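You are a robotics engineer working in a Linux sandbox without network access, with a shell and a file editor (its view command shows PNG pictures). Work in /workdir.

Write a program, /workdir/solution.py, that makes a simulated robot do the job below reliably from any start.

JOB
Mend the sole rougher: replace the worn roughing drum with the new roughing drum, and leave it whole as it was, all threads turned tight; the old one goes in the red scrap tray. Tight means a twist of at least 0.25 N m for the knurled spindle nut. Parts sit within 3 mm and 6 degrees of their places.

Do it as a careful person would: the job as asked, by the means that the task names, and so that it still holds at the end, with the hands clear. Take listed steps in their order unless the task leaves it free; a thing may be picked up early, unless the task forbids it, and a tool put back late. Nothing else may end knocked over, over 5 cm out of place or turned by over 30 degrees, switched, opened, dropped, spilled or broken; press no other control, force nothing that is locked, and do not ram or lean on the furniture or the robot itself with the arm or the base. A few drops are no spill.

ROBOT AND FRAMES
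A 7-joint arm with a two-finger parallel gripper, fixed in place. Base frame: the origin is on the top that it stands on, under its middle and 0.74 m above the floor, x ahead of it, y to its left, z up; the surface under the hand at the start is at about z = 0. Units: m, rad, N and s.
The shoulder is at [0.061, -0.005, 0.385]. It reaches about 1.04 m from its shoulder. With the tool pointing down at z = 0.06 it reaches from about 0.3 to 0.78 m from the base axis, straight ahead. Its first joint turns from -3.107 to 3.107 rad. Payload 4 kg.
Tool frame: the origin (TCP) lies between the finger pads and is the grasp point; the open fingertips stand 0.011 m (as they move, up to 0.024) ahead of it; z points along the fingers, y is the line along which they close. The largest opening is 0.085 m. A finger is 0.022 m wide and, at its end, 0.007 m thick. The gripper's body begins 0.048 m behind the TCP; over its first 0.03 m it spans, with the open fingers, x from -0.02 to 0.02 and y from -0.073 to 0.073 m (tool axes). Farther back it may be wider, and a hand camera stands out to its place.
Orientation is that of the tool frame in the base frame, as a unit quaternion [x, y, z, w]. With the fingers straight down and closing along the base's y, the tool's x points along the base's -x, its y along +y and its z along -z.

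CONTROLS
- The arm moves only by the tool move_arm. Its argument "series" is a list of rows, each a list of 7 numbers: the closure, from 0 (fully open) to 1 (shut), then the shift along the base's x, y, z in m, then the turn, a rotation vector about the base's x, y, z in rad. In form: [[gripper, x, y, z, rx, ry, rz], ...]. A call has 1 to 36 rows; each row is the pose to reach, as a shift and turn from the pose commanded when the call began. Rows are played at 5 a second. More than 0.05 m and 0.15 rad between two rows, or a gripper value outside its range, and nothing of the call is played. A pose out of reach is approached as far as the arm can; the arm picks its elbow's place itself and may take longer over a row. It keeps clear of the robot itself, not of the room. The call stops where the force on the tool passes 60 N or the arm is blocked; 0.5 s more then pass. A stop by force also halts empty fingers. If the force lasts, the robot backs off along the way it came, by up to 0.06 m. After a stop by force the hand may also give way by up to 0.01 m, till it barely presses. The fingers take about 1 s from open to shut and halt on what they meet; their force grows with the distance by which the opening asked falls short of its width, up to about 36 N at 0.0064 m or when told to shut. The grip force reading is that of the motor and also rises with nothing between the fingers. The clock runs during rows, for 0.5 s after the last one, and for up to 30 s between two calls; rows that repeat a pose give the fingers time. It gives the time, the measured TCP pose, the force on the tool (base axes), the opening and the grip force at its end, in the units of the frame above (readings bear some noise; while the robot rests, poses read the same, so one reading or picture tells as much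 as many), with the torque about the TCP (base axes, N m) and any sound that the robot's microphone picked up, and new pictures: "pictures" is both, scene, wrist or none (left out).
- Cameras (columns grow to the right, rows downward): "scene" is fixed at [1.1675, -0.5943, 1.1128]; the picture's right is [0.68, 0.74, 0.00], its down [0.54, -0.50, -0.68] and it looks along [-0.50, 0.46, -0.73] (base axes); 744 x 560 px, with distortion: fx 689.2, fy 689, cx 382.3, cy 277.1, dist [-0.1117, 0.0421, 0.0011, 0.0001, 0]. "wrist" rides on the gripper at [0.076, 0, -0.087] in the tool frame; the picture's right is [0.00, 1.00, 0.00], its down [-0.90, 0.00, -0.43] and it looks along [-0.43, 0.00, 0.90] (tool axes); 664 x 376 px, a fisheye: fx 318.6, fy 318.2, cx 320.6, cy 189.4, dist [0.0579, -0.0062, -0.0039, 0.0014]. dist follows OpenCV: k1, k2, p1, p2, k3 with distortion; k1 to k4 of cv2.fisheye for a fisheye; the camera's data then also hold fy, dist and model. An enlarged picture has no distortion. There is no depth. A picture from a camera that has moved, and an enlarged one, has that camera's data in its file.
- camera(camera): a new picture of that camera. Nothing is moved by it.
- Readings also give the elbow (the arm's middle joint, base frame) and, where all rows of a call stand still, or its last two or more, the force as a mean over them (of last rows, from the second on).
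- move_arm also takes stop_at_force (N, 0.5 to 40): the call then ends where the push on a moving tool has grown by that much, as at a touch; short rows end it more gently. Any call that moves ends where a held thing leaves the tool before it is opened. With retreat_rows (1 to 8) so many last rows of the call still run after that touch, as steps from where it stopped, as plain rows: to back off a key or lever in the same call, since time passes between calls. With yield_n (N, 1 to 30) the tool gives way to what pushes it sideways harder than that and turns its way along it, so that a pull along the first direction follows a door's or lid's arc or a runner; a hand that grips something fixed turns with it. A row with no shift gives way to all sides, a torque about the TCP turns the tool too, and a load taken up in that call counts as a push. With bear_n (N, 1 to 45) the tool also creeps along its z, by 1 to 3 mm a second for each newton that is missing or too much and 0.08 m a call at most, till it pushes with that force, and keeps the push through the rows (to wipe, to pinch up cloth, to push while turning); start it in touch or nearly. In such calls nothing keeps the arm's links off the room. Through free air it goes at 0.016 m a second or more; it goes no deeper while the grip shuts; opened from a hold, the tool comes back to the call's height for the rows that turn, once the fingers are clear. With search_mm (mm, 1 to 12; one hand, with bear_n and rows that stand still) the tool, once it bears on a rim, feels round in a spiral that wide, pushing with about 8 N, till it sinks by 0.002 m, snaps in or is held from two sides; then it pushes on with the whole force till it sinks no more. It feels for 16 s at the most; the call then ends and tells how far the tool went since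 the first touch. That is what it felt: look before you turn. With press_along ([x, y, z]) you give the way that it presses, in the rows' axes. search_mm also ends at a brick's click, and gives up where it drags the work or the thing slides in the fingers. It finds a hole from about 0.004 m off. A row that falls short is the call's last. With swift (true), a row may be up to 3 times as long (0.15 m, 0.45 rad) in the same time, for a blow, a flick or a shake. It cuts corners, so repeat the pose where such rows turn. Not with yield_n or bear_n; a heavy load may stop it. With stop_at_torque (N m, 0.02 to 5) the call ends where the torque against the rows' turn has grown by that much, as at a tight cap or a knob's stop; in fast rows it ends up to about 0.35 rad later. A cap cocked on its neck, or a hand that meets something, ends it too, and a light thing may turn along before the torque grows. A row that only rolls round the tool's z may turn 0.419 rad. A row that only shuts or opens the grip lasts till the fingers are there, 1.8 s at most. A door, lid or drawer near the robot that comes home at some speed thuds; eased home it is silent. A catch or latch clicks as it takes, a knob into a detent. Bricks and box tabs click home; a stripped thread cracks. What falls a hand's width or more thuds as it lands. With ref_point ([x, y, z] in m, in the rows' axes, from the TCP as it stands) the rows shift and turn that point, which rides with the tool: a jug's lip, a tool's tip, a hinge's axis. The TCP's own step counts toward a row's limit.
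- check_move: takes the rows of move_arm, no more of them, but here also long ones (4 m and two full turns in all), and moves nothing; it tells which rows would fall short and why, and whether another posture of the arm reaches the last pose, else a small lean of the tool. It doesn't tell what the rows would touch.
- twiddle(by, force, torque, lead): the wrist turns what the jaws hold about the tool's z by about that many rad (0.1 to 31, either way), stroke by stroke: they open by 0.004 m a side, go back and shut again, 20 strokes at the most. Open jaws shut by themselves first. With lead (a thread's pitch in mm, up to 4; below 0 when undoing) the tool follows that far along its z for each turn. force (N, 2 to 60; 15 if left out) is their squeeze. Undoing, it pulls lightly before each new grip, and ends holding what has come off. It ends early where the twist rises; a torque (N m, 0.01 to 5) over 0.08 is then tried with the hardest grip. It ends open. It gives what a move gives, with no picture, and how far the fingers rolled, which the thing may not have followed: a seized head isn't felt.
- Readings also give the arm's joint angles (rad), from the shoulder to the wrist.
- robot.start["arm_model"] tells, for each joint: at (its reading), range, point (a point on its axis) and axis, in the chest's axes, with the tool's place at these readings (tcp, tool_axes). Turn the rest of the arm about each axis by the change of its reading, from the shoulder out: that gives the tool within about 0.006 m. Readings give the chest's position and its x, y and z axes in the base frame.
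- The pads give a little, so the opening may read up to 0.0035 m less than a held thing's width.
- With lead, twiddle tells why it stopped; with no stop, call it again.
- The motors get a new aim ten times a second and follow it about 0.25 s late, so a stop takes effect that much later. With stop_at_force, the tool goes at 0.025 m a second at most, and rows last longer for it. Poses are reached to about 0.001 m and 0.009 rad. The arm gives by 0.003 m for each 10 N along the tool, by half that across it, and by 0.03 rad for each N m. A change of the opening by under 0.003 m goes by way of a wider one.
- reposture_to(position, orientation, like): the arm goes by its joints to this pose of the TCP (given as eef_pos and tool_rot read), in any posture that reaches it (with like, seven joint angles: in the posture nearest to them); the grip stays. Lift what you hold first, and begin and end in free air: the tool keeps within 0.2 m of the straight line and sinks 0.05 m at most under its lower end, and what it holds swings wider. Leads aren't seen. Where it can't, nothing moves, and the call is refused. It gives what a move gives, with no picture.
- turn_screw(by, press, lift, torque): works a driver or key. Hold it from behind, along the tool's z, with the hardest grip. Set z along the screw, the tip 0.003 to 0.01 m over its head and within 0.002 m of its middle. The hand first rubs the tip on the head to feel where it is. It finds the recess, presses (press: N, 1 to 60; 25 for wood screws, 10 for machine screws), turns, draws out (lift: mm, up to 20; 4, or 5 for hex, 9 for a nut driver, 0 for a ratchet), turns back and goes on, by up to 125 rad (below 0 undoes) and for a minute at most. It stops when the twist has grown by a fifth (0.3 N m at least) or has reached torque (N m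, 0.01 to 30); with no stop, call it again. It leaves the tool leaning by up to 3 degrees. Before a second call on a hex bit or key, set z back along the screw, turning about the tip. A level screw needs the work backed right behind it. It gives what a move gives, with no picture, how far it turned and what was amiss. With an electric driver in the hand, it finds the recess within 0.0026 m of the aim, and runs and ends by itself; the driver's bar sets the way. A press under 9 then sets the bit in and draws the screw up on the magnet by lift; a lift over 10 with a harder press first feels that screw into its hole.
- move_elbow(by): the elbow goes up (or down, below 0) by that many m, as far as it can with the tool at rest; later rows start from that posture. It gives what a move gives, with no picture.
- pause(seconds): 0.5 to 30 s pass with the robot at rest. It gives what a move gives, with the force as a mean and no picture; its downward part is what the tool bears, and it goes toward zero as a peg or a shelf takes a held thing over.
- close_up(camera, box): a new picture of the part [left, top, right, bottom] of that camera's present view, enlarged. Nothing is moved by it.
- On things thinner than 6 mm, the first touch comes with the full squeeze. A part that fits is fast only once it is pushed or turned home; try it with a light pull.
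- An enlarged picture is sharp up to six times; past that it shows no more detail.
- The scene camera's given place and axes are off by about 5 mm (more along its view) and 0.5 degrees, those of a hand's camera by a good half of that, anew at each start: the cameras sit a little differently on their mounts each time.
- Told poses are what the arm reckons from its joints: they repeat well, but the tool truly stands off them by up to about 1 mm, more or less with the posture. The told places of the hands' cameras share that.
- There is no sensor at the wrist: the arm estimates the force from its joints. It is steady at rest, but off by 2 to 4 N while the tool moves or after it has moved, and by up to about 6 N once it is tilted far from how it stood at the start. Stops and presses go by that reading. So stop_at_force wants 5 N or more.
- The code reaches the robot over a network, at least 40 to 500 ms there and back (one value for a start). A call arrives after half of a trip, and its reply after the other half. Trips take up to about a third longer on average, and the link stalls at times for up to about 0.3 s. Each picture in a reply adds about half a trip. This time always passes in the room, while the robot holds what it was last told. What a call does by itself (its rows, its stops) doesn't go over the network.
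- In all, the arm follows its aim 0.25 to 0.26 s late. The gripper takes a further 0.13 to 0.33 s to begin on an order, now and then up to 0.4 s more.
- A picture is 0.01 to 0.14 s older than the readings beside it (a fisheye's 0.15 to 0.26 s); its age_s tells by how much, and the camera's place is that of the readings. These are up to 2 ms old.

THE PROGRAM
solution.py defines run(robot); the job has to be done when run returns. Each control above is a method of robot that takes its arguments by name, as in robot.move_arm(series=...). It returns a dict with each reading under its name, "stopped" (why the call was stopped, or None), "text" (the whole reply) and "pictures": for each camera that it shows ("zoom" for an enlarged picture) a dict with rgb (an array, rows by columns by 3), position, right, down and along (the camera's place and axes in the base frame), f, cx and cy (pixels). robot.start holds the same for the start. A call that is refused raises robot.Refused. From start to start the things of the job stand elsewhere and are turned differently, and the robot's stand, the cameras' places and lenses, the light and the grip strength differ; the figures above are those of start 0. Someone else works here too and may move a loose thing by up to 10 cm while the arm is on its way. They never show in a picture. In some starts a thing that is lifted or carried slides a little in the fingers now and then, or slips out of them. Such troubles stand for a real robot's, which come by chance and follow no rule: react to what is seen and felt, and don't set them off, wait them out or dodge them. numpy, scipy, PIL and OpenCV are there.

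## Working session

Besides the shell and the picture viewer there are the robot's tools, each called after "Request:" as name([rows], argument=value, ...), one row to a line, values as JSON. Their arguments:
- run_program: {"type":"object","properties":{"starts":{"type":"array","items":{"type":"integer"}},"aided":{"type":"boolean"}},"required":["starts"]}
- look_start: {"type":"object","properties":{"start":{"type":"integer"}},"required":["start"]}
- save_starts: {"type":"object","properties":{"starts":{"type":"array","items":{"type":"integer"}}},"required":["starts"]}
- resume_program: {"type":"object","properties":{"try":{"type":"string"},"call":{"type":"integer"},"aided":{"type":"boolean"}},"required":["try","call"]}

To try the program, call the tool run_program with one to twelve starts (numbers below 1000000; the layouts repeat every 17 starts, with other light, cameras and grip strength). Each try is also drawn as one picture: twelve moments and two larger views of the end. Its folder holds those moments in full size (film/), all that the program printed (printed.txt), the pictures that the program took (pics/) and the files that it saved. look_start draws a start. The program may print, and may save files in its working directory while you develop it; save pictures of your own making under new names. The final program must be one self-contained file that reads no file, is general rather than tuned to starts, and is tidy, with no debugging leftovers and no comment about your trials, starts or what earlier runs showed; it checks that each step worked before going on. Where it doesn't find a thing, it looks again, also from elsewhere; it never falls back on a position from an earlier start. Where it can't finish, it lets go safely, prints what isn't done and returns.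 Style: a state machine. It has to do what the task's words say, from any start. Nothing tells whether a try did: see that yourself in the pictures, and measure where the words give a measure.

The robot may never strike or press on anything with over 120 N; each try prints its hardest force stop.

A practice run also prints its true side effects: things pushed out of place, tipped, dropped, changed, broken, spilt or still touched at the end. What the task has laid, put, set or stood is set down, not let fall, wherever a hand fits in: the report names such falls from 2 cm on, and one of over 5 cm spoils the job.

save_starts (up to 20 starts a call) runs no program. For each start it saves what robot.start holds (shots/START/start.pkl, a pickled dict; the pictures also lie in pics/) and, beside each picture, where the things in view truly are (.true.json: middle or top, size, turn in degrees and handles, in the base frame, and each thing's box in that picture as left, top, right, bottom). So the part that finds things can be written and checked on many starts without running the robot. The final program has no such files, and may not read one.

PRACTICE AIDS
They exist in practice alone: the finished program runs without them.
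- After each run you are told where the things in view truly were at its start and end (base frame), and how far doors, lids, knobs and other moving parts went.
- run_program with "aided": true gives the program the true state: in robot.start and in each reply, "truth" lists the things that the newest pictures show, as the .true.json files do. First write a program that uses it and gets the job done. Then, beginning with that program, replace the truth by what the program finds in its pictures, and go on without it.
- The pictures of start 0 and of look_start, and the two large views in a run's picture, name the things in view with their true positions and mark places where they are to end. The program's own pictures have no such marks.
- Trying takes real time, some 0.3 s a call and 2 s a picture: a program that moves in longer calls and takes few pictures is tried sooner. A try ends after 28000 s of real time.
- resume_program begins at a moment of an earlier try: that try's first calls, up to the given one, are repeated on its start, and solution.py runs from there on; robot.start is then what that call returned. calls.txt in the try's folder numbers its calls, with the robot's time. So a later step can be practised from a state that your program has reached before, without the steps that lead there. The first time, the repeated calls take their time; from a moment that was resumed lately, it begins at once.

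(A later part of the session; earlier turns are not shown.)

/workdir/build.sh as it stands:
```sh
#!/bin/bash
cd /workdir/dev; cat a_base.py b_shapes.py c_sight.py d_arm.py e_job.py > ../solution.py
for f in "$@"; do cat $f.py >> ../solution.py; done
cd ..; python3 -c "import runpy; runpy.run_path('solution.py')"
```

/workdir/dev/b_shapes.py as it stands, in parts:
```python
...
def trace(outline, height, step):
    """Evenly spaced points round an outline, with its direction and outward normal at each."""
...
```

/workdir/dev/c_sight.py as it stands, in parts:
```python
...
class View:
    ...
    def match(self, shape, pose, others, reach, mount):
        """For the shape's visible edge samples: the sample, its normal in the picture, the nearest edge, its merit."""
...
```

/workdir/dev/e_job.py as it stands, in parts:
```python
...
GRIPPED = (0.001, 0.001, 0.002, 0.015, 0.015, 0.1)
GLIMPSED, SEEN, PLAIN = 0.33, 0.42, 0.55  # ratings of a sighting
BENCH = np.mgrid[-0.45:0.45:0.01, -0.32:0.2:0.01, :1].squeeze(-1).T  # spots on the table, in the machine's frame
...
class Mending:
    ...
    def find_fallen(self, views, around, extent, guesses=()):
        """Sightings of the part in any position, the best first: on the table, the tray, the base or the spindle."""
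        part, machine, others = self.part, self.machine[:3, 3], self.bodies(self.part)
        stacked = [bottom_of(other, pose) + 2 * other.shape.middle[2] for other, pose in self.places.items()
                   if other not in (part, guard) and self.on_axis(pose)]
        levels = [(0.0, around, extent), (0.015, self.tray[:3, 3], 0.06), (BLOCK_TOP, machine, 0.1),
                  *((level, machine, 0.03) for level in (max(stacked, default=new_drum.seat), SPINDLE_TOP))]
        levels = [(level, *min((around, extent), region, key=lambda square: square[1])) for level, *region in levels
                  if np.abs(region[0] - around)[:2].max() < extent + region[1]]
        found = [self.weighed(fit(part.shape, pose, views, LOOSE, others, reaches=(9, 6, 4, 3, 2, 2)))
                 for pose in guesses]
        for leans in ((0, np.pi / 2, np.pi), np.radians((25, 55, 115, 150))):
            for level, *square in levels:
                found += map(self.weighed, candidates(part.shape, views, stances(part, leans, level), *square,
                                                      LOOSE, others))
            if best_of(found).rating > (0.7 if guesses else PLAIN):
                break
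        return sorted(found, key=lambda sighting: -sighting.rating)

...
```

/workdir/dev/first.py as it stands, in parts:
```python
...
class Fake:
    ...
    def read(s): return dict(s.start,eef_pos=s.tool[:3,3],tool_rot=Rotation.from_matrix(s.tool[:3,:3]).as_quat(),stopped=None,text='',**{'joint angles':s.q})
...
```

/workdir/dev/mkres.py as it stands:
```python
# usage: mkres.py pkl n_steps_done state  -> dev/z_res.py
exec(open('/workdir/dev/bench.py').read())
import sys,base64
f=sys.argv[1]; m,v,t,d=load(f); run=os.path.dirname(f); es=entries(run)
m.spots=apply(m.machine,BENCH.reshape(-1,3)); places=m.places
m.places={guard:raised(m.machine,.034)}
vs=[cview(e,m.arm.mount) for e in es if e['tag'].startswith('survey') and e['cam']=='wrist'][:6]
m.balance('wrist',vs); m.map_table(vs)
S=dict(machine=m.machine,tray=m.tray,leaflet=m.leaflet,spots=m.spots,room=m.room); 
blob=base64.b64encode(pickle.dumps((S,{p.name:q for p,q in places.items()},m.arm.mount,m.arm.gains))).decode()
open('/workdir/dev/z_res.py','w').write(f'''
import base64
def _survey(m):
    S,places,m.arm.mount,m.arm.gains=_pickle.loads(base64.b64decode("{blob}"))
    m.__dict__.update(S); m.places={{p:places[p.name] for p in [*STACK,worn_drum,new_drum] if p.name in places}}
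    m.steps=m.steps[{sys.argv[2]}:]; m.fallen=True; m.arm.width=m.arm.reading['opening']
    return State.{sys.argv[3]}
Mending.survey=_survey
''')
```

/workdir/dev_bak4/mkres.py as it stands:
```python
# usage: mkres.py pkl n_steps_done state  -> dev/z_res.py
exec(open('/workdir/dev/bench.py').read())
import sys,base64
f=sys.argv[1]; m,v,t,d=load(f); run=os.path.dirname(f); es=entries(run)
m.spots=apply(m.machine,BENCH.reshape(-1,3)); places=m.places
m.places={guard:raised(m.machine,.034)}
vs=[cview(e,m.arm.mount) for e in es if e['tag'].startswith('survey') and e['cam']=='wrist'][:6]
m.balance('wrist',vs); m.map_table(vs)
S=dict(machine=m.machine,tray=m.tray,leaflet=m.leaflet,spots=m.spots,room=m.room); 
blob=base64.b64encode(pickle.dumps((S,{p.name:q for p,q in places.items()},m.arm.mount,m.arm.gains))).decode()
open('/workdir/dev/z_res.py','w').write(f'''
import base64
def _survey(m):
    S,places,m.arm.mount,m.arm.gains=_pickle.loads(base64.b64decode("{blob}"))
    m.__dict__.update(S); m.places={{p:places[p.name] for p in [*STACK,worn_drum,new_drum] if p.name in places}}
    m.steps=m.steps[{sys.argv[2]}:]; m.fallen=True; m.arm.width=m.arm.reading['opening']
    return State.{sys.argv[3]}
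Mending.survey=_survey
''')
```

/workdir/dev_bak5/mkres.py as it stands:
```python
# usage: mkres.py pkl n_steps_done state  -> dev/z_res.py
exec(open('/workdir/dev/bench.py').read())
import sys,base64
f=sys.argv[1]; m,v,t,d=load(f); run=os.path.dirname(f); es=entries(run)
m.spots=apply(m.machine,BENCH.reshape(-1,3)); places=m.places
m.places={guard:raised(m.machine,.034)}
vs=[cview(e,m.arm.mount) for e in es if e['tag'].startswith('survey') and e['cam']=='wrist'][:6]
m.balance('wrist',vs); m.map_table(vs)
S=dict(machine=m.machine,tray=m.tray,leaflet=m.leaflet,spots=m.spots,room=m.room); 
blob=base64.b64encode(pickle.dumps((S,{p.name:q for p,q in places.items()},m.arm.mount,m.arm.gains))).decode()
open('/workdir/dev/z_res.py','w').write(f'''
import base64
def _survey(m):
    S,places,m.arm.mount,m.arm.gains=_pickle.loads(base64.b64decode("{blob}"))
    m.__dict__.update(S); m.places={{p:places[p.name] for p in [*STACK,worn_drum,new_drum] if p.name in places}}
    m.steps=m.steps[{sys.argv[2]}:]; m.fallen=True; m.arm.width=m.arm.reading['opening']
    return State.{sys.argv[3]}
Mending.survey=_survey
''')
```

```bash
cd /workdir && cat /tmp/ex.py /tmp/exs.py; python3 - <<'E'
import re,glob
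import numpy as np
rows=[]
for f in sorted(glob.glob('/workdir/runs/03[5-9]_start*/trace.txt')):
    prev=''
    L=open(f).read().split('\n')
    for i,l in enumerate(L):
        m=re.match(r'  FALLEN hunt (.*?) (\d\.\d\d) err=\[([^\]]*)\] lean=([\d.]+)/(\d+)',l)
        if m and 'both' not in L[i-1]:
            e=np.linalg.norm([float(x) for x in m.group(3).split()]); rows.append((float(m.group(2)),e,m.group(1),f[14:26],m.group(4),m.group(5)))
print('true low', sorted([(r[0],r[2],r[3]) for r in rows if r[1]<6])[:25])
print('false high', sorted([(r[0],round(r[1]),r[2],r[3]) for r in rows if r[1]>=6])[-15:])
E
```

```text
exec(open('/workdir/dev/bench.py').read())
import sys
k=int(sys.argv[1]); fs=[]
for f in sorted(sum((glob.glob(f'/workdir/runs/{a}/fallen_*.pkl') for a in sys.argv[2:]),[])):
    if len(pickle.load(open(f,'rb'))['args'])==3: fs.append(f)
for f in fs[k::2]:
    m,vs,t,d=fallen(f); s=best_of(m.find_fallen(vs,*d['args'])); e,l=error(m,s.pose,t)
    print(f[14:],'|',m.part.name,'|','%.2f'%s.rating,'|','none' if t is None else '%.1f'%np.linalg.norm(e),'|',s.pose is not None and apply(s.pose,m.part.shape.middle)*1e3,flush=True)
import collections
R=collections.defaultdict(list)
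for l in sorted(open('/tmp/ex0.txt').readlines()+open('/tmp/ex1.txt').readlines()):
    f,p,r,e,at=[x.strip() for x in l.split('|')]; r=float(r)
    k='none' if e=='none' else 'true' if float(e)<3 else 'near' if float(e)<15 else 'false'
    R[p,k].append(r)
    if k in('false','none') and r>.47: print(l.strip())
for k,v in sorted(R.items()): print(k,sorted(v))
true low [(0.37, 'new drum', '039_start437'), (0.38, 'new drum', '039_start437'), (0.44, 'spindle nut', '035_start428'), (0.49, 'spindle nut', '035_start428'), (0.54, 'spindle nut', '039_start434'), (0.55, 'spindle nut', '039_start434'), (0.59, 'brass brush', '035_start411'), (0.6, 'brass brush', '035_start411'), (0.6, 'spindle nut', '035_start428'), (0.61, 'brass brush', '035_start411'), (0.61, 'brass brush', '035_start411'), (0.61, 'spindle nut', '035_start428'), (0.61, 'spindle nut', '035_start428'), (0.62, 'brass brush', '035_start411'), (0.62, 'brass brush', '035_start411'), (0.62, 'spindle nut', '035_start428'), (0.62, 'worn drum', '039_start434'), (0.62, 'worn drum', '039_start434'), (0.63, 'brass brush', '035_start411'), (0.63, 'brass brush', '035_start411'), (0.63, 'brass brush', '035_start411'), (0.63, 'brass brush', '035_start411'), (0.63, 'brass brush', '035_start411'), (0.64, 'worn drum', '039_start421'), (0.66, 'brass brush', '038_start411')]
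false high [(0.33, 13, 'new drum', '039_start437'), (0.33, 95, 'new drum', '039_start437'), (0.33, 184, 'spindle nut', '039_start434'), (0.34, 140, 'spindle nut', '039_start434'), (0.34, 175, 'new drum', '039_start437'), (0.34, 180, 'spindle nut', '039_start434'), (0.34, 182, 'spindle nut', '039_start434'), (0.34, 193, 'new drum', '039_start437'), (0.34, 200, 'new drum', '039_start437'), (0.34, 204, 'new drum', '039_start437'), (0.35, 173, 'new drum', '039_start437'), (0.4, 229, 'spindle nut', '039_start434'), (0.42, 284, 'spindle nut', '039_start434'), (0.44, 190, 'spindle nut', '035_start428'), (0.44, 208, 'spindle nut', '039_start434')]
```

```bash
cd /workdir && OMP_NUM_THREADS=1 python3 dev/mkres.py runs/039_start432/fallen_275.pkl 8 HUNT && ./build.sh z_log z_res
```

```text
(no output)
```

```bash
cd /workdir && sed -i 's/GLIMPSED, SEEN, PLAIN = 0.33, 0.42, 0.55/GLIMPSED, SEEN, PLAIN = 0.33, 0.42, 0.51/; s/(0.7 if guesses else PLAIN)/(0.7 if guesses else 0.6)/' dev/e_job.py && grep -n "PLAIN" dev/e_job.py && ./build.sh z_log z_res; ls runs | tail -3
```

```text
44:GLIMPSED, SEEN, PLAIN = 0.33, 0.42, 0.51  # ratings of a sighting
558:        if self.examined and sighting.rating < PLAIN:  # one poor view does not outweigh those from three sides
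699:            if best_of(found).rating > (SEEN if part is guard else PLAIN):
039_start435
039_start436
039_start437
```

Request:
resume_program(try="039_start432", call=275, aided=true)

```text
start 432: the program ran to its end; ended at 1197 s after 125 calls; force stops 0; side effects: none; picture: runs/040_start432/film.png
truly, at the start (base frame, m): new roughing drum middle [0.384, 0.068, 0.018], turned 172.0 degrees; brass brush middle [0.42, -0.055, 0.104], turned 0.0 degrees; clamp flange middle [0.42, -0.055, 0.122], turned 0.0 degrees; spindle guard middle [0.42, -0.042, 0.107], turned 0.0 degrees; worn roughing drum middle [0.42, -0.055, 0.06], turned 0.0 degrees; red scrap tray top [0.653, -0.039, 0.004], turned 168.0 degrees; leaflet middle [0.444, 0.276, 0.133], turned 1.0 degrees; red scrap tray middle [0.653, -0.039, 0.02], turned 168.0 degrees
truly, at the end (base frame, m): new roughing drum middle [0.42, -0.055, 0.06], turned 113.0 degrees; brass brush middle [0.42, -0.055, 0.104], turned -62.0 degrees; clamp flange middle [0.419, -0.055, 0.122], turned -7.0 degrees; spindle guard middle [0.42, -0.042, 0.107], turned 0.0 degrees; worn roughing drum middle [0.65, -0.04, 0.022], turned 75.0 degrees; red scrap tray top [0.652, -0.041, 0.004], turned 169.0 degrees; red scrap tray middle [0.652, -0.041, 0.02], turned 169.0 degrees; leaflet middle [0.444, 0.276, 0.133], turned 1.0 degrees
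The sole rougher is mended.
cpu 11
```

```bash
cd /workdir && sed -n 1,75p runs/040_start432/trace.txt | cut -c1-190
```

```text
STATE survey guard laid aside
  SURVEY tray [650.6 -37.7  -0.2] leaflet [443.6 278.3  -0.4] drum [419.4 -55.4  41.1] gains [95.  97.9 96.5] [106.  108.2 107.3]
STATE hunt brass brush fitted to the machine
  1 move_arm[3] t=747.2 p=[0.4258, -0.1747, 0.1408] F=[-1.2, -2.2, 1.1] w=0.0853 g=0.0 q=[-0.18, 0.65, 0.38, 2.0, -0.44, 0.56, -0.87] 
  2 move_arm[4] t=748.7 p=[0.4255, -0.174, 0.211] F=[-0.5, 0.1, -1.3] w=0.0853 g=0.2 q=[-0.11, 0.51, 0.48, 1.95, -0.34, 0.75, -0.96] 
  3 move_arm[6] t=751.5 p=[0.4266, -0.172, 0.38] F=[0.1, -1.9, -0.5] w=0.0853 g=0.1 q=[-0.03, 0.28, 0.54, 1.66, -0.14, 1.25, -1.05] 
  4 move_arm[2 wrist] t=753.4 p=[0.4265, -0.172, 0.3801] F=[0.3, -1.8, -0.5] w=0.0853 g=0.1 q=[-0.03, 0.28, 0.54, 1.66, -0.14, 1.25, -1.05] 
  5 move_arm[11] t=756.4 p=[0.4261, -0.1726, 0.3797] F=[0.5, -1.3, -1.1] w=0.0853 g=0.0 q=[-0.2, 0.26, 0.31, 1.65, -0.08, 1.25, 0.14] 
  6 move_arm[10] t=759.2 p=[0.4258, -0.1726, 0.3797] F=[0.2, -0.5, 0.3] w=0.0853 g=0.1 q=[-0.35, 0.26, 0.12, 1.65, -0.03, 1.24, 1.24] 
  7 move_arm[2 both] t=760.4 p=[0.4259, -0.1725, 0.3796] F=[0.5, -1.1, 0.8] w=0.0853 g=0.1 q=[-0.35, 0.26, 0.12, 1.65, -0.03, 1.24, 1.23] 
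  FALLEN hunt brass brush 0.79 err=[-0.2 -1.2 -0.5] lean=171.7/174
  8 move_arm[8] t=765.6 p=[0.4257, -0.1742, 0.142] F=[-0.6, -1.1, 0.3] w=0.0853 g=0.0 q=[-0.41, 0.63, 0.05, 1.99, -0.07, 0.52, 1.36] 
  9 move_arm[2 wrist] t=766.8 p=[0.4258, -0.1743, 0.1426] F=[-0.7, -1.9, 0.5] w=0.0853 g=0.0 q=[-0.41, 0.63, 0.05, 1.99, -0.07, 0.52, 1.36] 
  10 move_arm[12] t=770.1 p=[0.4259, -0.1737, 0.1416] F=[0.3, -1.9, -1.0] w=0.0853 g=0.1 q=[-0.16, 0.66, 0.42, 2.0, -0.47, 0.58, 0.44] 
  11 move_arm[2 wrist] t=771.3 p=[0.4259, -0.1741, 0.1416] F=[1.4, -1.7, -1.2] w=0.0853 g=0.1 q=[-0.16, 0.66, 0.41, 2.0, -0.47, 0.58, 0.45] 
  12 move_arm[12] t=774.5 p=[0.4255, -0.174, 0.1417] F=[0.8, -1.7, 0.5] w=0.0853 g=0.1 q=[0.07, 0.74, 0.76, 2.01, -0.8, 0.71, -0.55] 
  13 move_elbow[0] t=776.3 p=[0.4253, -0.1743, 0.1418] F=[0.1, -0.1, 0.4] w=0.0853 g=0.1 q=[-0.14, 0.66, 0.44, 2.0, -0.5, 0.58, -0.83] ['out of reach, approached as far as the arm can: row 1
  14 move_arm[2 wrist] t=777.4 p=[0.4252, -0.1742, 0.1418] F=[-0.3, -0.6, 0.3] w=0.0853 g=0.1 q=[-0.14, 0.66, 0.44, 2.0, -0.5, 0.58, -0.83] 
  FALLEN hunt brass brush 0.72 err=[-0.1 -0.5 -0.9] lean=172.6/174
STATE choose brass brush fitted to the machine
STATE approach brass brush fitted to the machine
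  15 move_arm[9] t=781.4 p=[0.3984, -0.2602, 0.106] F=[-1.6, -0.4, -3.4] w=0.0853 g=0.2 q=[-0.96, 1.08, 0.16, 1.48, -0.7, 1.32, -0.35] 
  16 move_arm[1] t=782.4 p=[0.3984, -0.2602, 0.1059] F=[-2.1, -0.2, -3.1] w=0.0853 g=0.0 q=[-0.97, 1.09, 0.16, 1.48, -0.71, 1.33, -0.34] 
  17 move_arm[2 wrist] t=783.5 p=[0.3984, -0.2602, 0.1059] F=[-2.1, 0.2, -2.7] w=0.0853 g=0.1 q=[-0.97, 1.09, 0.16, 1.48, -0.71, 1.33, -0.34] 
  SIGHT approach brass brush 0.73 err=[-1.5 -2.8  0.3] lean=173.7/174
  18 move_arm[3] t=785.0 p=[0.4136, -0.2073, 0.0512] F=[-1.8, -0.5, -1.2] w=0.0853 g=0.1 q=[-0.93, 1.17, 0.1, 1.58, -0.79, 1.16, -0.26] 
  19 move_arm[2 wrist] t=786.2 p=[0.4133, -0.2077, 0.0517] F=[-2.2, -1.2, -1.8] w=0.0853 g=0.0 q=[-0.93, 1.17, 0.1, 1.58, -0.79, 1.16, -0.26] 
  SIGHT approach brass brush 0.64 err=[-1.7 -5.4  0.7] lean=173.6/174
STATE grasp brass brush fitted to the machine
  grip cost 14.98 [-0.94, 1.22, 0.0, 1.6, -0.77, 1.05, -0.29]
  20 move_arm[1] t=787.5 p=[0.4161, -0.2039, 0.0444] F=[-2.3, -1.0, -1.6] w=0.0853 g=0.0 q=[-0.92, 1.18, 0.09, 1.58, -0.8, 1.15, -0.26] 
  21 move_arm[6] t=789.4 p=[0.4227, -0.1819, 0.0244] F=[-0.4, -2.7, -0.3] w=0.0853 g=0.0 q=[-0.9, 1.22, 0.07, 1.61, -0.83, 1.08, -0.24] 
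  22 move_arm[3] t=791.9 p=[0.4228, -0.1825, 0.0248] F=[-2.6, -0.7, -0.4] w=0.0713 g=34.5 q=[-0.9, 1.22, 0.07, 1.6, -0.83, 1.09, -0.24] 
STATE lift brass brush fitted to the machine
  23 move_arm[4] t=793.4 p=[0.4228, -0.1828, 0.0797] F=[-2.2, -1.0, -4.2] w=0.0713 g=33.9 q=[-0.88, 1.09, 0.09, 1.65, -0.8, 1.15, -0.3] 
STATE carry brass brush fitted to the machine
  24 move_arm[11] t=796.8 p=[0.5005, -0.1697, 0.1732] F=[-0.6, -0.3, -3.6] w=0.0713 g=33.6 q=[-0.38, 0.69, 0.23, 1.75, -0.55, 0.82, -0.49] 
  25 move_arm[11] t=799.7 p=[0.6159, -0.1314, 0.1873] F=[0.5, -2.4, -3.3] w=0.0713 g=34.5 q=[0.18, 0.69, 0.45, 1.86, -0.27, 0.23, -0.59] 
  26 move_arm[11] t=802.6 p=[0.6876, -0.0489, 0.1148] F=[-0.3, -3.7, -5.2] w=0.0713 g=34.4 q=[0.52, 1.05, 0.56, 1.93, -0.34, -0.4, -0.64] 
  27 move_elbow[0] t=804.6 p=[0.6877, -0.0489, 0.115] F=[-0.1, -4.2, -4.8] w=0.0713 g=34.1 q=[0.34, 0.98, 0.28, 1.93, -0.65, -0.51, -0.19] ['out of reach, approached as far as the arm can: r
  28 move_arm[11] t=807.5 p=[0.7178, 0.0856, 0.089] F=[-1.1, -3.4, -4.6] w=0.0713 g=34.3 q=[0.61, 1.32, 0.28, 1.85, -0.71, -1.08, -0.23] 
  29 move_arm[2 wrist] t=808.7 p=[0.7178, 0.0855, 0.0896] F=[-0.4, -3.1, -5.2] w=0.0713 g=34.3 q=[0.61, 1.31, 0.28, 1.85, -0.71, -1.08, -0.23] 
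  HELD carry brass brush 0.62 shift=[-0.9 -0.1  0.8] err=[-3.2  1.8  3.9] lean=53.9/54
STATE lower brass brush fitted to the machine
  30 move_arm[2] t=810.2 p=[0.7172, 0.0854, 0.0504] F=[-1.3, -3.4, -4.8] w=0.0713 g=34.0 q=[0.61, 1.41, 0.27, 1.78, -0.72, -1.1, -0.25] 
  31 move_arm[5] t=812.0 p=[0.7176, 0.0857, 0.0375] F=[-2.6, -4.2, -5.4] w=0.0709 g=32.2 q=[0.61, 1.44, 0.27, 1.76, -0.73, -1.11, -0.25] ["stopped in row 5: the force on the tool changed by 
STATE release brass brush fitted to the machine
  32 move_arm[3] t=813.6 p=[0.7174, 0.0857, 0.0382] F=[-0.8, -4.0, -3.6] w=0.0839 g=0.1 q=[0.61, 1.44, 0.27, 1.76, -0.74, -1.1, -0.24] 
  33 move_arm[5] t=815.5 p=[0.6532, 0.1024, 0.0595] F=[-1.2, -4.2, -4.4] w=0.0839 g=0.1 q=[0.7, 1.39, 0.22, 1.95, -0.8, -1.22, -0.31] 
STATE hunt brass brush fitted to the machine
  34 move_arm[3] t=816.9 p=[0.6533, 0.1024, 0.0595] F=[-0.3, -5.1, -4.2] w=0.0839 g=0.0 q=[0.7, 1.4, 0.22, 1.95, -0.8, -1.22, -0.3] 
  35 move_arm[4] t=818.4 p=[0.6531, 0.1032, 0.13] F=[0.2, -4.1, -5.1] w=0.0839 g=0.1 q=[0.72, 1.21, 0.25, 2.06, -0.78, -1.17, -0.26] 
  36 move_arm[14] t=822.1 p=[0.8152, 0.285, 0.1377] F=[-0.6, -1.2, -1.6] w=0.0839 g=0.0 q=[0.44, 1.13, 0.31, 1.05, -0.84, 0.52, -0.4] 
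  37 move_arm[13] t=825.8 p=[0.7195, 0.0844, 0.3803] F=[1.0, -0.8, 0.3] w=0.0839 g=0.3 q=[0.18, 1.05, 0.58, 0.22, -0.54, 1.91, -1.13] 
  38 move_elbow[0] t=826.8 p=[0.7184, 0.0848, 0.3805] F=[1.2, 0.1, -0.2] w=0.0839 g=0.1 q=[0.19, 1.05, 0.59, 0.23, -0.53, 1.9, -1.12] ['out of reach, approached as far as the arm can: row 1'
  39 move_arm[2 wrist] t=827.9 p=[0.7184, 0.0848, 0.3805] F=[0.8, 0.0, 0.4] w=0.0839 g=0.0 q=[0.19, 1.05, 0.59, 0.23, -0.53, 1.9, -1.12] 
  40 move_arm[11] t=831.0 p=[0.7192, 0.0853, 0.3802] F=[0.3, -2.0, -0.6] w=0.0839 g=0.1 q=[0.18, 1.05, 0.48, 0.22, -0.44, 1.9, 0.12] 
  41 move_arm[10] t=833.8 p=[0.7192, 0.0852, 0.3797] F=[-0.5, -1.0, -0.1] w=0.0839 g=0.1 q=[0.17, 1.04, 0.39, 0.23, -0.35, 1.88, 1.25] 
  42 move_arm[2 both] t=834.9 p=[0.7191, 0.0852, 0.3799] F=[0.5, -0.4, 0.2] w=0.0839 g=0.0 q=[0.17, 1.04, 0.39, 0.23, -0.35, 1.88, 1.25] 
  FALLEN hunt brass brush 0.79 err=[-1.  -0.1 -0.2] lean=0.8/0
  43 move_arm[8] t=838.7 p=[0.7212, 0.085, 0.1404] F=[0.7, -1.1, 0.3] w=0.0839 g=0.4 q=[0.28, 1.13, 0.44, 0.87, -0.43, 1.22, 1.5] 
  44 move_arm[2 wrist] t=839.8 p=[0.7208, 0.0853, 0.14] F=[0.3, -0.9, 0.3] w=0.0839 g=0.0 q=[0.28, 1.13, 0.45, 0.87, -0.43, 1.22, 1.5] 
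  45 move_arm[12] t=843.2 p=[0.7208, 0.0852, 0.1396] F=[1.0, -0.9, -1.3] w=0.0839 g=0.1 q=[0.36, 1.16, 0.67, 0.88, -0.64, 1.26, 0.3] 
  46 move_elbow[0] t=845.4 p=[0.721, 0.0852, 0.1398] F=[0.1, -0.1, -1.3] w=0.0839 g=0.0 q=[0.16, 1.11, 0.11, 0.87, -0.11, 1.17, 0.05] ['out of reach, approached as far as the arm can: row 1'
  47 move_arm[2 wrist] t=846.5 p=[0.7208, 0.0852, 0.1395] F=[-0.6, -1.1, -1.6] w=0.0839 g=0.1 q=[0.16, 1.11, 0.11, 0.87, -0.11, 1.17, 0.05] 
  48 move_arm[12] t=849.8 p=[0.7206, 0.0851, 0.1395] F=[-1.4, -0.2, 0.5] w=0.0839 g=0.1 q=[0.26, 1.12, 0.36, 0.88, -0.35, 1.19, -1.13] 
  49 move_arm[2 wrist] t=851.0 p=[0.7206, 0.0848, 0.1395] F=[-0.2, -0.2, -0.4] w=0.0839 g=0.1 q=[0.26, 1.12, 0.36, 0.88, -0.35, 1.2, -1.13] 
  FALLEN hunt brass brush 0.81 err=[-0.9  0.1 -0.9] lean=0.3/0
STATE choose brass brush fitted to the machine
STATE approach brass brush fitted to the machine
  50 move_arm[11] t=855.5 p=[0.7212, 0.085, 0.1577] F=[-0.4, -0.6, -1.9] w=0.0518 g=0.0 q=[0.17, 1.09, 0.12, 0.85, -0.11, 1.2, -0.06] 
  51 move_arm[1] t=856.5 p=[0.7211, 0.0852, 0.1573] F=[-0.5, 0.1, -0.6] w=0.0518 g=0.0 q=[0.17, 1.09, 0.12, 0.85, -0.11, 1.2, -0.06] 
  52 move_arm[2 wrist] t=857.6 p=[0.7211, 0.0852, 0.1574] F=[-0.6, 0.2, -0.8] w=0.0518 g=0.2 q=[0.17, 1.09, 0.12, 0.85, -0.11, 1.2, -0.06] 
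  SIGHT approach brass brush 0.84 err=[-0.9  0.1 -0.5] lean=0.0/0
  53 move_arm[3] t=859.1 p=[0.7219, 0.0852, 0.077] F=[-0.3, -1.9, -0.2] w=0.0518 g=0.1 q=[0.17, 1.2, 0.11, 0.88, -0.12, 1.07, -0.05] 
```

```bash
cd /workdir && ./build.sh && awk 'length>120' solution.py; wc -l solution.py; python3 -m pyflakes solution.py 2>/dev/null; python3 -c "import ast;ast.parse(open('solution.py').read())"; grep -n "DEV\|pickle\|open(\|truth" solution.py; cp solution.py dev/solution_041.py
```

```text
1441 solution.py
```

Request:
run_program(starts=[500,501,502,503,504,505,506,507,508,509,510,511])

```text
start 500: the program ran to its end; ended at 775 s after 221 calls; force stops 0; side effects: none; picture: runs/041_start500/film.png
truly, at the start (base frame, m): new roughing drum middle [0.384, 0.067, 0.018], turned 172.0 degrees; brass brush middle [0.42, -0.055, 0.104], turned 0.0 degrees; clamp flange middle [0.42, -0.055, 0.122], turned 0.0 degrees; spindle guard middle [0.42, -0.042, 0.107], turned 0.0 degrees; knurled spindle nut middle [0.42, -0.055, 0.137], turned 0.0 degrees; worn roughing drum middle [0.42, -0.055, 0.06], turned 0.0 degrees; red scrap tray top [0.653, -0.039, 0.004], turned 168.0 degrees
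truly, at the end (base frame, m): new roughing drum middle [0.42, -0.055, 0.06], turned 118.0 degrees; brass brush middle [0.42, -0.055, 0.104], turned -2.0 degrees; clamp flange middle [0.419, -0.055, 0.122], turned 0.0 degrees; spindle guard middle [0.42, -0.042, 0.107], turned 0.0 degrees; knurled spindle nut middle [0.42, -0.055, 0.137], turned 140.0 degrees; worn roughing drum middle [0.652, -0.04, 0.022], turned 90.0 degrees; red scrap tray top [0.654, -0.039, 0.004], turned 168.0 degrees; red scrap tray middle [0.654, -0.039, 0.02], turned 168.0 degrees; leaflet middle [0.444, 0.276, 0.133], turned 1.0 degrees
The sole rougher is mended.

start 501: the program ran to its end; ended at 785 s after 225 calls; force stops 0; side effects: none; picture: runs/041_start501/film.png
truly, at the start (base frame, m): new roughing drum middle [0.493, -0.186, 0.018], turned 62.0 degrees; brass brush middle [0.37, -0.055, 0.104], turned 0.0 degrees; clamp flange middle [0.37, -0.055, 0.122], turned 0.0 degrees; spindle guard middle [0.37, -0.042, 0.107], turned 0.0 degrees; knurled spindle nut middle [0.37, -0.055, 0.137], turned 0.0 degrees; worn roughing drum middle [0.37, -0.055, 0.06], turned 0.0 degrees; red scrap tray top [0.687, -0.109, 0.004], turned -142.0 degrees
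truly, at the end (base frame, m): new roughing drum middle [0.37, -0.056, 0.06], turned 103.0 degrees; brass brush middle [0.37, -0.056, 0.104], turned 1.0 degrees; clamp flange middle [0.37, -0.055, 0.122], turned 14.0 degrees; spindle guard middle [0.37, -0.042, 0.107], turned 0.0 degrees; knurled spindle nut middle [0.37, -0.055, 0.137], turned 131.0 degrees; worn roughing drum middle [0.686, -0.11, 0.022], turned -124.0 degrees; red scrap tray top [0.688, -0.109, 0.004], turned -142.0 degrees; leaflet middle [0.34, 0.198, 0.133], turned 10.0 degrees
The sole rougher is mended.

start 502: the program ran to its end; ended at 808 s after 218 calls; force stops 0; side effects: none; picture: runs/041_start502/film.png
truly, at the start (base frame, m): new roughing drum middle [0.393, -0.175, 0.018], turned -88.0 degrees; brass brush middle [0.37, -0.055, 0.104], turned 0.0 degrees; clamp flange middle [0.37, -0.055, 0.122], turned 0.0 degrees; spindle guard middle [0.37, -0.042, 0.107], turned 0.0 degrees; knurled spindle nut middle [0.37, -0.055, 0.137], turned 0.0 degrees; worn roughing drum middle [0.37, -0.055, 0.06], turned 0.0 degrees; red scrap tray top [0.582, -0.179, 0.004], turned 176.0 degrees; leaflet middle [0.461, 0.164, 0.133], turned 6.0 degrees
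truly, at the end (base frame, m): new roughing drum middle [0.37, -0.055, 0.06], turned -44.0 degrees; brass brush middle [0.37, -0.055, 0.104], turned -1.0 degrees; clamp flange middle [0.369, -0.055, 0.122], turned 15.0 degrees; spindle guard middle [0.37, -0.042, 0.107], turned 0.0 degrees; knurled spindle nut middle [0.37, -0.055, 0.137], turned 138.0 degrees; worn roughing drum middle [0.582, -0.181, 0.022], turned -75.0 degrees; red scrap tray top [0.583, -0.179, 0.004], turned 176.0 degrees; leaflet middle [0.461, 0.164, 0.133], turned 6.0 degrees; red scrap tray middle [0.583, -0.179, 0.02], turned 176.0 degrees
The sole rougher is mended.

start 503: the program ran to its end; ended at 1227 s after 338 calls; force stops 0; side effects: none; picture: runs/041_start503/film.png
truly, at the start (base frame, m): new roughing drum middle [0.62, -0.01, 0.018], turned 159.0 degrees; spindle spacer middle [0.32, 0.145, 0.085], turned 0.0 degrees; brass brush middle [0.32, 0.145, 0.104], turned 0.0 degrees; clamp flange middle [0.32, 0.145, 0.122], turned 0.0 degrees; spindle guard middle [0.32, 0.158, 0.107], turned 0.0 degrees; knurled spindle nut middle [0.32, 0.145, 0.137], turned 0.0 degrees; worn roughing drum middle [0.32, 0.145, 0.06], turned 0.0 degrees; red scrap tray top [0.6, 0.207, 0.004], turned 19.0 degrees
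truly, at the end (base frame, m): new roughing drum middle [0.321, 0.145, 0.06], turned 129.0 degrees; spindle spacer middle [0.32, 0.145, 0.085], turned -7.0 degrees; brass brush middle [0.32, 0.145, 0.104], turned 6.0 degrees; clamp flange middle [0.32, 0.145, 0.122], turned -5.0 degrees; spindle guard middle [0.32, 0.158, 0.107], turned 0.0 degrees; knurled spindle nut middle [0.32, 0.145, 0.137], turned 107.0 degrees; worn roughing drum middle [0.598, 0.209, 0.022], turned 69.0 degrees; red scrap tray top [0.6, 0.207, 0.004], turned 19.0 degrees; leaflet middle [0.183, 0.385, 0.133], turned -18.0 degrees; red scrap tray middle [0.6, 0.207, 0.02], turned 19.0 degrees
lift (worn drum): it has left the fingers
release (spindle nut): it is not seen where it was put
lift (spindle nut): stopped in row 1: the arm was blocked (forearm on something outside); the commanded pose is now the measured one
The sole rougher is mended.

start 504: the program ran to its end; ended at 829 s after 215 calls; force stops 0; side effects: none; picture: runs/041_start504/film.png
truly, at the start (base frame, m): new roughing drum middle [0.814, -0.196, 0.018], turned 143.0 degrees; brass brush middle [0.42, -0.155, 0.104], turned 0.0 degrees; clamp flange middle [0.42, -0.155, 0.122], turned 0.0 degrees; spindle guard middle [0.42, -0.142, 0.107], turned 0.0 degrees; knurled spindle nut middle [0.42, -0.155, 0.137], turned 0.0 degrees; worn roughing drum middle [0.42, -0.155, 0.06], turned 0.0 degrees; red scrap tray top [0.597, -0.209, 0.004], turned 179.0 degrees; leaflet middle [0.453, 0.07, 0.133], turned -18.0 degrees; red scrap tray middle [0.597, -0.209, 0.02], turned 179.0 degrees
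truly, at the end (base frame, m): new roughing drum middle [0.42, -0.155, 0.06], turned -110.0 degrees; brass brush middle [0.419, -0.155, 0.104], turned 4.0 degrees; clamp flange middle [0.42, -0.155, 0.122], turned 4.0 degrees; spindle guard middle [0.42, -0.142, 0.107], turned 0.0 degrees; knurled spindle nut middle [0.42, -0.155, 0.137], turned 161.0 degrees; worn roughing drum middle [0.596, -0.209, 0.022], turned -59.0 degrees; red scrap tray top [0.598, -0.209, 0.004], turned 179.0 degrees; leaflet middle [0.453, 0.07, 0.133], turned -18.0 degrees; red scrap tray middle [0.598, -0.209, 0.02], turned 179.0 degrees
The sole rougher is mended.

start 505: the program ran to its end; ended at 829 s after 223 calls; force stops 0; side effects: none; picture: runs/041_start505/film.png
truly, at the start (base frame, m): new roughing drum middle [0.538, -0.026, 0.018], turned 121.0 degrees; brass brush middle [0.32, 0.145, 0.104], turned 0.0 degrees; clamp flange middle [0.32, 0.145, 0.122], turned 0.0 degrees; spindle guard middle [0.32, 0.158, 0.107], turned 0.0 degrees; knurled spindle nut middle [0.32, 0.145, 0.137], turned 0.0 degrees; worn roughing drum middle [0.32, 0.145, 0.06], turned 0.0 degrees; red scrap tray top [0.541, 0.121, 0.004], turned -9.0 degrees; red scrap tray middle [0.541, 0.121, 0.02], turned -9.0 degrees; leaflet middle [0.239, 0.359, 0.133], turned -6.0 degrees
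truly, at the end (base frame, m): new roughing drum middle [0.32, 0.145, 0.06], turned -161.0 degrees; brass brush middle [0.32, 0.145, 0.104], turned -8.0 degrees; clamp flange middle [0.32, 0.145, 0.122], turned -9.0 degrees; spindle guard middle [0.32, 0.158, 0.107], turned 0.0 degrees; knurled spindle nut middle [0.32, 0.145, 0.137], turned 142.0 degrees; worn roughing drum middle [0.543, 0.123, 0.022], turned 44.0 degrees; red scrap tray top [0.542, 0.122, 0.004], turned -9.0 degrees; leaflet middle [0.239, 0.359, 0.133], turned -6.0 degrees; red scrap tray middle [0.542, 0.122, 0.02], turned -9.0 degrees
The sole rougher is mended.

start 506: the program ran to its end; ended at 1620 s after 427 calls; force stops 0; side effects: ro guard on the floor; picture: runs/041_start506/film.png
truly, at the start (base frame, m): new roughing drum middle [0.592, -0.395, 0.018], turned -122.0 degrees; brass brush middle [0.42, -0.205, 0.104], turned 0.0 degrees; clamp flange middle [0.42, -0.205, 0.122], turned 0.0 degrees; spindle guard middle [0.42, -0.192, 0.107], turned 0.0 degrees; knurled spindle nut middle [0.42, -0.205, 0.137], turned 0.0 degrees; worn roughing drum middle [0.42, -0.205, 0.06], turned 0.0 degrees; red scrap tray top [0.701, -0.206, 0.004], turned 171.0 degrees
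truly, at the end (base frame, m): new roughing drum middle [0.421, -0.205, 0.06], turned -77.0 degrees; brass brush middle [0.42, -0.205, 0.104], turned 4.0 degrees; clamp flange middle [0.42, -0.205, 0.122], turned 4.0 degrees; knurled spindle nut middle [0.42, -0.205, 0.137], turned 148.0 degrees; worn roughing drum middle [0.7, -0.205, 0.022], turned -180.0 degrees; red scrap tray top [0.701, -0.207, 0.004], turned 171.0 degrees; leaflet middle [0.454, 0.036, 0.133], turned -13.0 degrees; red scrap tray middle [0.701, -0.207, 0.02], turned 171.0 degrees
carry (spacer): it has left the fingers
carry (guard): it has left the fingers
The guard is nowhere to be seen.
Not done: the guard is not fitted to the machine.

start 507: the program ran to its end; ended at 844 s after 223 calls; force stops 0; side effects: none; picture: runs/041_start507/film.png
truly, at the start (base frame, m): new roughing drum middle [0.641, -0.338, 0.018], turned -46.0 degrees; brass brush middle [0.47, -0.155, 0.104], turned 0.0 degrees; clamp flange middle [0.47, -0.155, 0.122], turned 0.0 degrees; spindle guard middle [0.47, -0.142, 0.107], turned 0.0 degrees; knurled spindle nut middle [0.47, -0.155, 0.137], turned 0.0 degrees; worn roughing drum middle [0.47, -0.155, 0.06], turned 0.0 degrees; red scrap tray top [0.692, -0.114, 0.004], turned 123.0 degrees; leaflet middle [0.567, 0.178, 0.133], turned -1.0 degrees
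truly, at the end (base frame, m): new roughing drum middle [0.47, -0.156, 0.06], turned 12.0 degrees; brass brush middle [0.469, -0.155, 0.104], turned -8.0 degrees; clamp flange middle [0.469, -0.155, 0.122], turned 2.0 degrees; spindle guard middle [0.47, -0.142, 0.107], turned 0.0 degrees; knurled spindle nut middle [0.47, -0.155, 0.137], turned 131.0 degrees; worn roughing drum middle [0.69, -0.114, 0.022], turned -135.0 degrees; red scrap tray top [0.693, -0.115, 0.004], turned 123.0 degrees; red scrap tray middle [0.693, -0.115, 0.02], turned 123.0 degrees; leaflet middle [0.567, 0.178, 0.133], turned -1.0 degrees
The sole rougher is mended.

start 508: the program ran to its end; ended at 752 s after 159 calls; force stops 0; side effects: none; picture: runs/041_start508/film.png
truly, at the start (base frame, m): new roughing drum middle [0.513, -0.067, 0.018], turned 141.0 degrees; brass brush middle [0.449, -0.159, 0.104], turned 135.0 degrees; clamp flange middle [0.449, -0.159, 0.122], turned 135.0 degrees; spindle guard middle [0.44, -0.168, 0.107], turned 135.0 degrees; knurled spindle nut middle [0.449, -0.159, 0.137], turned 135.0 degrees; worn roughing drum middle [0.449, -0.159, 0.06], turned 135.0 degrees; red scrap tray top [0.368, 0.015, 0.004], turned 127.0 degrees; red scrap tray middle [0.368, 0.015, 0.02], turned 127.0 degrees
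truly, at the end (base frame, m): new roughing drum middle [0.513, -0.067, 0.018], turned 141.0 degrees; brass brush middle [0.449, -0.159, 0.104], turned 135.0 degrees; clamp flange middle [0.449, -0.159, 0.122], turned 135.0 degrees; spindle guard middle [0.378, -0.241, 0.059], turned 138.0 degrees; knurled spindle nut middle [0.449, -0.159, 0.137], turned 135.0 degrees; worn roughing drum middle [0.449, -0.159, 0.06], turned 135.0 degrees; red scrap tray top [0.368, 0.015, 0.004], turned 127.0 degrees; leaflet middle [0.281, -0.361, 0.133], turned 129.0 degrees; red scrap tray middle [0.368, 0.015, 0.02], turned 127.0 degrees
lift (guard): it has left the fingers
approach (guard): it cannot be reached
approach (guard): it cannot be reached
approach (guard): it cannot be reached
approach (guard): it cannot be reached
approach (guard): it cannot be reached
approach (guard): it cannot be reached
approach (guard): it cannot be reached
approach (guard): it cannot be reached
approach (guard): it cannot be reached
approach (guard): it cannot be reached
Not done: the guard is not laid aside.
Not done: the spindle nut is not laid aside.
Not done: the clamp flange is not laid aside.
Not done: the brass brush is not laid aside.
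Not done: the spacer is not laid aside.
Not done: the worn drum is not put in the scrap tray.
Not done: the new drum is not fitted to the machine.
Not done: the spacer is not fitted to the machine.
Not done: the brass brush is not fitted to the machine.
Not done: the clamp flange is not fitted to the machine.
Not done: the spindle nut is not fitted to the machine.
Not done: the guard is not fitted to the machine.

start 509: the program ran to its end; ended at 861 s after 235 calls; force stops 0; side effects: none; picture: runs/041_start509/film.png
truly, at the start (base frame, m): new roughing drum middle [0.693, -0.153, 0.018], turned 52.0 degrees; brass brush middle [0.42, -0.055, 0.104], turned 0.0 degrees; clamp flange middle [0.42, -0.055, 0.122], turned 0.0 degrees; spindle guard middle [0.42, -0.042, 0.107], turned 0.0 degrees; knurled spindle nut middle [0.42, -0.055, 0.137], turned 0.0 degrees; worn roughing drum middle [0.42, -0.055, 0.06], turned 0.0 degrees; red scrap tray top [0.694, -0.026, 0.004], turned -3.0 degrees; red scrap tray middle [0.694, -0.026, 0.02], turned -3.0 degrees
truly, at the end (base frame, m): new roughing drum middle [0.421, -0.055, 0.06], turned -52.0 degrees; brass brush middle [0.419, -0.055, 0.104], turned -1.0 degrees; clamp flange middle [0.42, -0.055, 0.122], turned -6.0 degrees; spindle guard middle [0.421, -0.042, 0.107], turned 0.0 degrees; knurled spindle nut middle [0.42, -0.055, 0.137], turned 140.0 degrees; worn roughing drum middle [0.693, -0.024, 0.022], turned 105.0 degrees; red scrap tray top [0.695, -0.027, 0.004], turned -3.0 degrees; leaflet middle [0.399, 0.229, 0.133], turned -6.0 degrees; red scrap tray middle [0.695, -0.027, 0.02], turned -3.0 degrees
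approach (clamp flange): it is not where it was
The sole rougher is mended.

start 510: the program ran to its end; ended at 825 s after 220 calls; force stops 0; side effects: none; picture: runs/041_start510/film.png
truly, at the start (base frame, m): new roughing drum middle [0.633, -0.118, 0.018], turned -74.0 degrees; brass brush middle [0.47, -0.005, 0.104], turned 0.0 degrees; clamp flange middle [0.47, -0.005, 0.122], turned 0.0 degrees; spindle guard middle [0.47, 0.008, 0.107], turned 0.0 degrees; knurled spindle nut middle [0.47, -0.005, 0.137], turned 0.0 degrees; worn roughing drum middle [0.47, -0.005, 0.06], turned 0.0 degrees; red scrap tray top [0.721, 0.052, 0.004], turned 14.0 degrees
truly, at the end (base frame, m): new roughing drum middle [0.47, -0.005, 0.06], turned -92.0 degrees; brass brush middle [0.47, -0.005, 0.104], turned -14.0 degrees; clamp flange middle [0.469, -0.005, 0.122], turned -1.0 degrees; spindle guard middle [0.47, 0.008, 0.107], turned 0.0 degrees; knurled spindle nut middle [0.47, -0.005, 0.137], turned 147.0 degrees; worn roughing drum middle [0.719, 0.053, 0.022], turned 31.0 degrees; red scrap tray top [0.722, 0.052, 0.004], turned 14.0 degrees; leaflet middle [0.485, 0.279, 0.133], turned 3.0 degrees; red scrap tray middle [0.722, 0.052, 0.02], turned 14.0 degrees
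The sole rougher is mended.

start 511: the program ran to its end; ended at 794 s after 230 calls; force stops 0; side effects: none; picture: runs/041_start511/film.png
truly, at the start (base frame, m): new roughing drum middle [0.505, -0.136, 0.018], turned -64.0 degrees; brass brush middle [0.37, -0.005, 0.104], turned 0.0 degrees; clamp flange middle [0.37, -0.005, 0.122], turned 0.0 degrees; spindle guard middle [0.37, 0.008, 0.107], turned 0.0 degrees; knurled spindle nut middle [0.37, -0.005, 0.137], turned 0.0 degrees; worn roughing drum middle [0.37, -0.005, 0.06], turned 0.0 degrees; red scrap tray top [0.742, -0.086, 0.004], turned 27.0 degrees; leaflet middle [0.36, 0.201, 0.133], turned 2.0 degrees
truly, at the end (base frame, m): new roughing drum middle [0.371, -0.005, 0.06], turned 83.0 degrees; brass brush middle [0.37, -0.005, 0.104], turned -1.0 degrees; clamp flange middle [0.37, -0.005, 0.122], turned -1.0 degrees; spindle guard middle [0.37, 0.008, 0.107], turned 0.0 degrees; knurled spindle nut middle [0.37, -0.005, 0.137], turned 143.0 degrees; worn roughing drum middle [0.743, -0.087, 0.022], turned -150.0 degrees; red scrap tray top [0.744, -0.087, 0.004], turned 27.0 degrees; leaflet middle [0.36, 0.201, 0.133], turned 2.0 degrees
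The sole rougher is mended.
```

View /workdir/runs/041_start508/film.png

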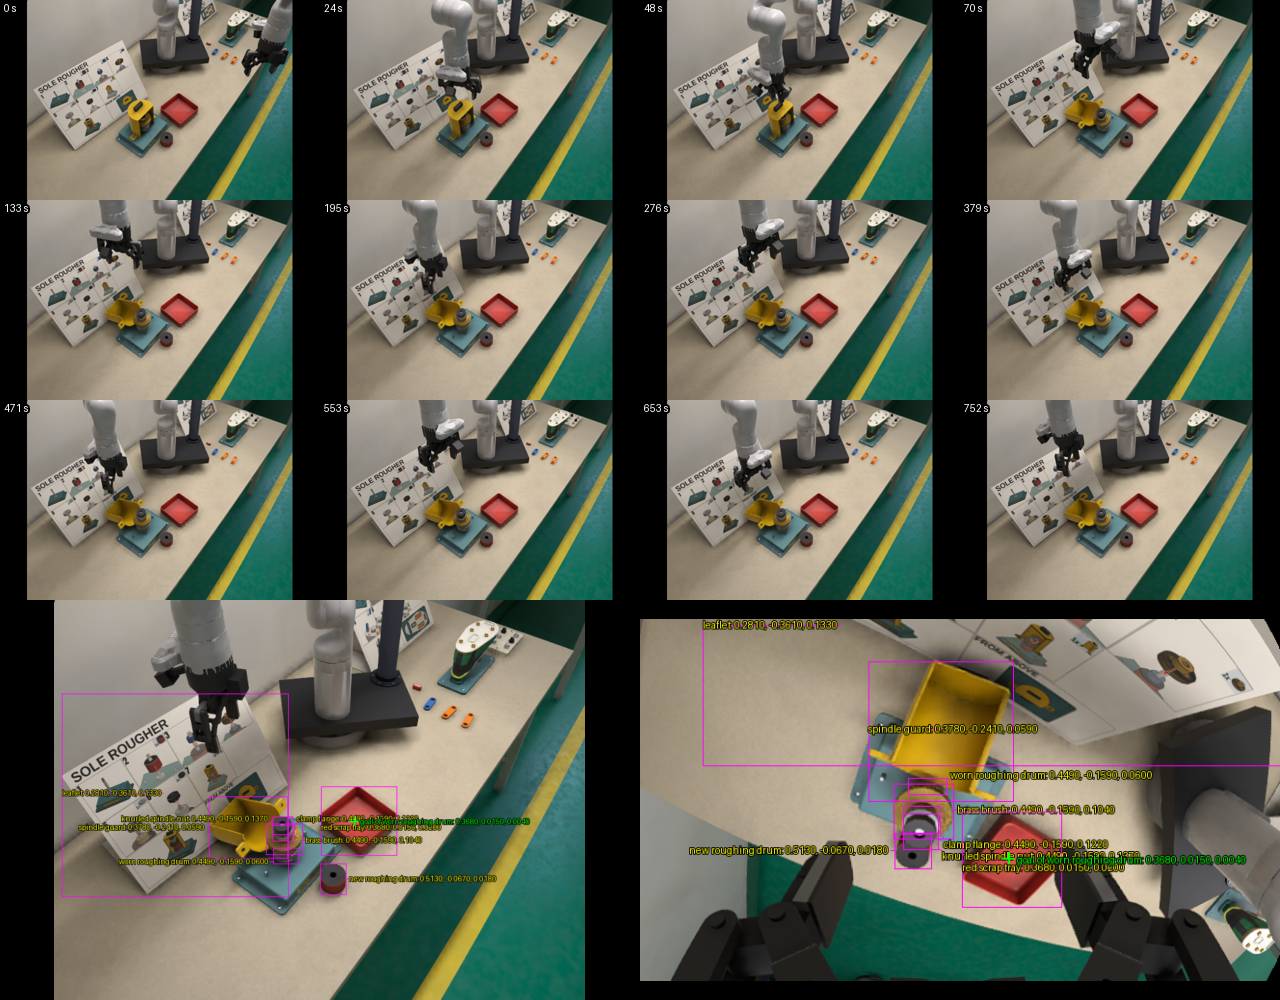

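```bash
cd /workdir; ls runs/041_start506 runs/041_start506/pics | head -120 | tr '\n' ' '; echo; sed -n 1,30p runs/041_start508/calls.txt | cut -c1-220; cat dev/z_guard.py
```

```text
runs/041_start506: calls.txt film film.png pics printed.txt solution.py  runs/041_start506/pics: 000_scene.json 000_scene.png 000_wrist.json 000_wrist.png 002_wrist.json 002_wrist.png 005_wrist.json 005_wrist.png 009_wrist.json 009_wrist.png 014_wrist.json 014_wrist.png 017_wrist.json 017_wrist.png 021_scene.json 021_scene.png 021_wrist.json 021_wrist.png 032_wrist.json 032_wrist.png 038_wrist.json 038_wrist.png 058_wrist.json 058_wrist.png 063_wrist.json 063_wrist.png 073_wrist.json 073_wrist.png 079_wrist.json 079_wrist.png 087_wrist.json 087_wrist.png 093_wrist.json 093_wrist.png 102_wrist.json 102_wrist.png 107_wrist.json 107_wrist.png 120_wrist.json 120_wrist.png 122_wrist.json 122_wrist.png 128_wrist.json 128_wrist.png 133_wrist.json 133_wrist.png 135_wrist.json 135_wrist.png 143_wrist.json 143_wrist.png 150_wrist.json 150_wrist.png 154_wrist.json 154_wrist.png 156_wrist.json 156_wrist.png 167_wrist.json 167_wrist.png 170_scene.json 170_scene.png 170_wrist.json 170_wrist.png 172_wrist.json 172_wrist.png 174_wrist.json 174_wrist.png 177_wrist.json 177_wrist.png 180_wrist.json 180_wrist.png 182_wrist.json 182_wrist.png 190_wrist.json 190_wrist.png 195_wrist.json 195_wrist.png 198_wrist.json 198_wrist.png 200_wrist.json 200_wrist.png 208_wrist.json 208_wrist.png 213_wrist.json 213_wrist.png 216_wrist.json 216_wrist.png 218_wrist.json 218_wrist.png 226_wrist.json 226_wrist.png 231_wrist.json 231_wrist.png 234_wrist.json 234_wrist.png 236_wrist.json 236_wrist.png 244_wrist.json 244_wrist.png 256_wrist.json 256_wrist.png 262_wrist.json 262_wrist.png 264_wrist.json 264_wrist.png 274_wrist.json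 274_wrist.png 277_scene.json 277_scene.png 277_wrist.json 277_wrist.png 279_wrist.json 
1 5.1 s move_arm
2 8.2 s move_arm
3 11.3 s move_arm
4 14.4 s move_arm
5 15.7 s move_arm
6 17.8 s move_arm
7 19.1 s move_arm
8 21.6 s move_arm
9 23.9 s move_arm
10 25.2 s move_arm
11 27.8 s move_arm
12 30.1 s move_arm
13 31.4 s move_arm
14 33.4 s move_arm
15 34.7 s move_arm
16 37.3 s move_arm
17 39.6 s move_arm
18 40.9 s move_arm
19 47.8 s move_arm
20 48.9 s move_arm
21 51.0 s move_arm
22 53.3 s move_arm
23 55.9 s move_arm
24 57.8 s move_arm
25 58.9 s move_arm
26 61.2 s move_arm
27 62.5 s move_arm
28 65.8 s move_arm
29 68.7 s move_arm
30 70.0 s move_arm
STEPS=[(guard,ASIDE),(guard,SEATED)]*3
_ODDS=lambda part:1.0
_PHASES=(.45,.4,.15)
```

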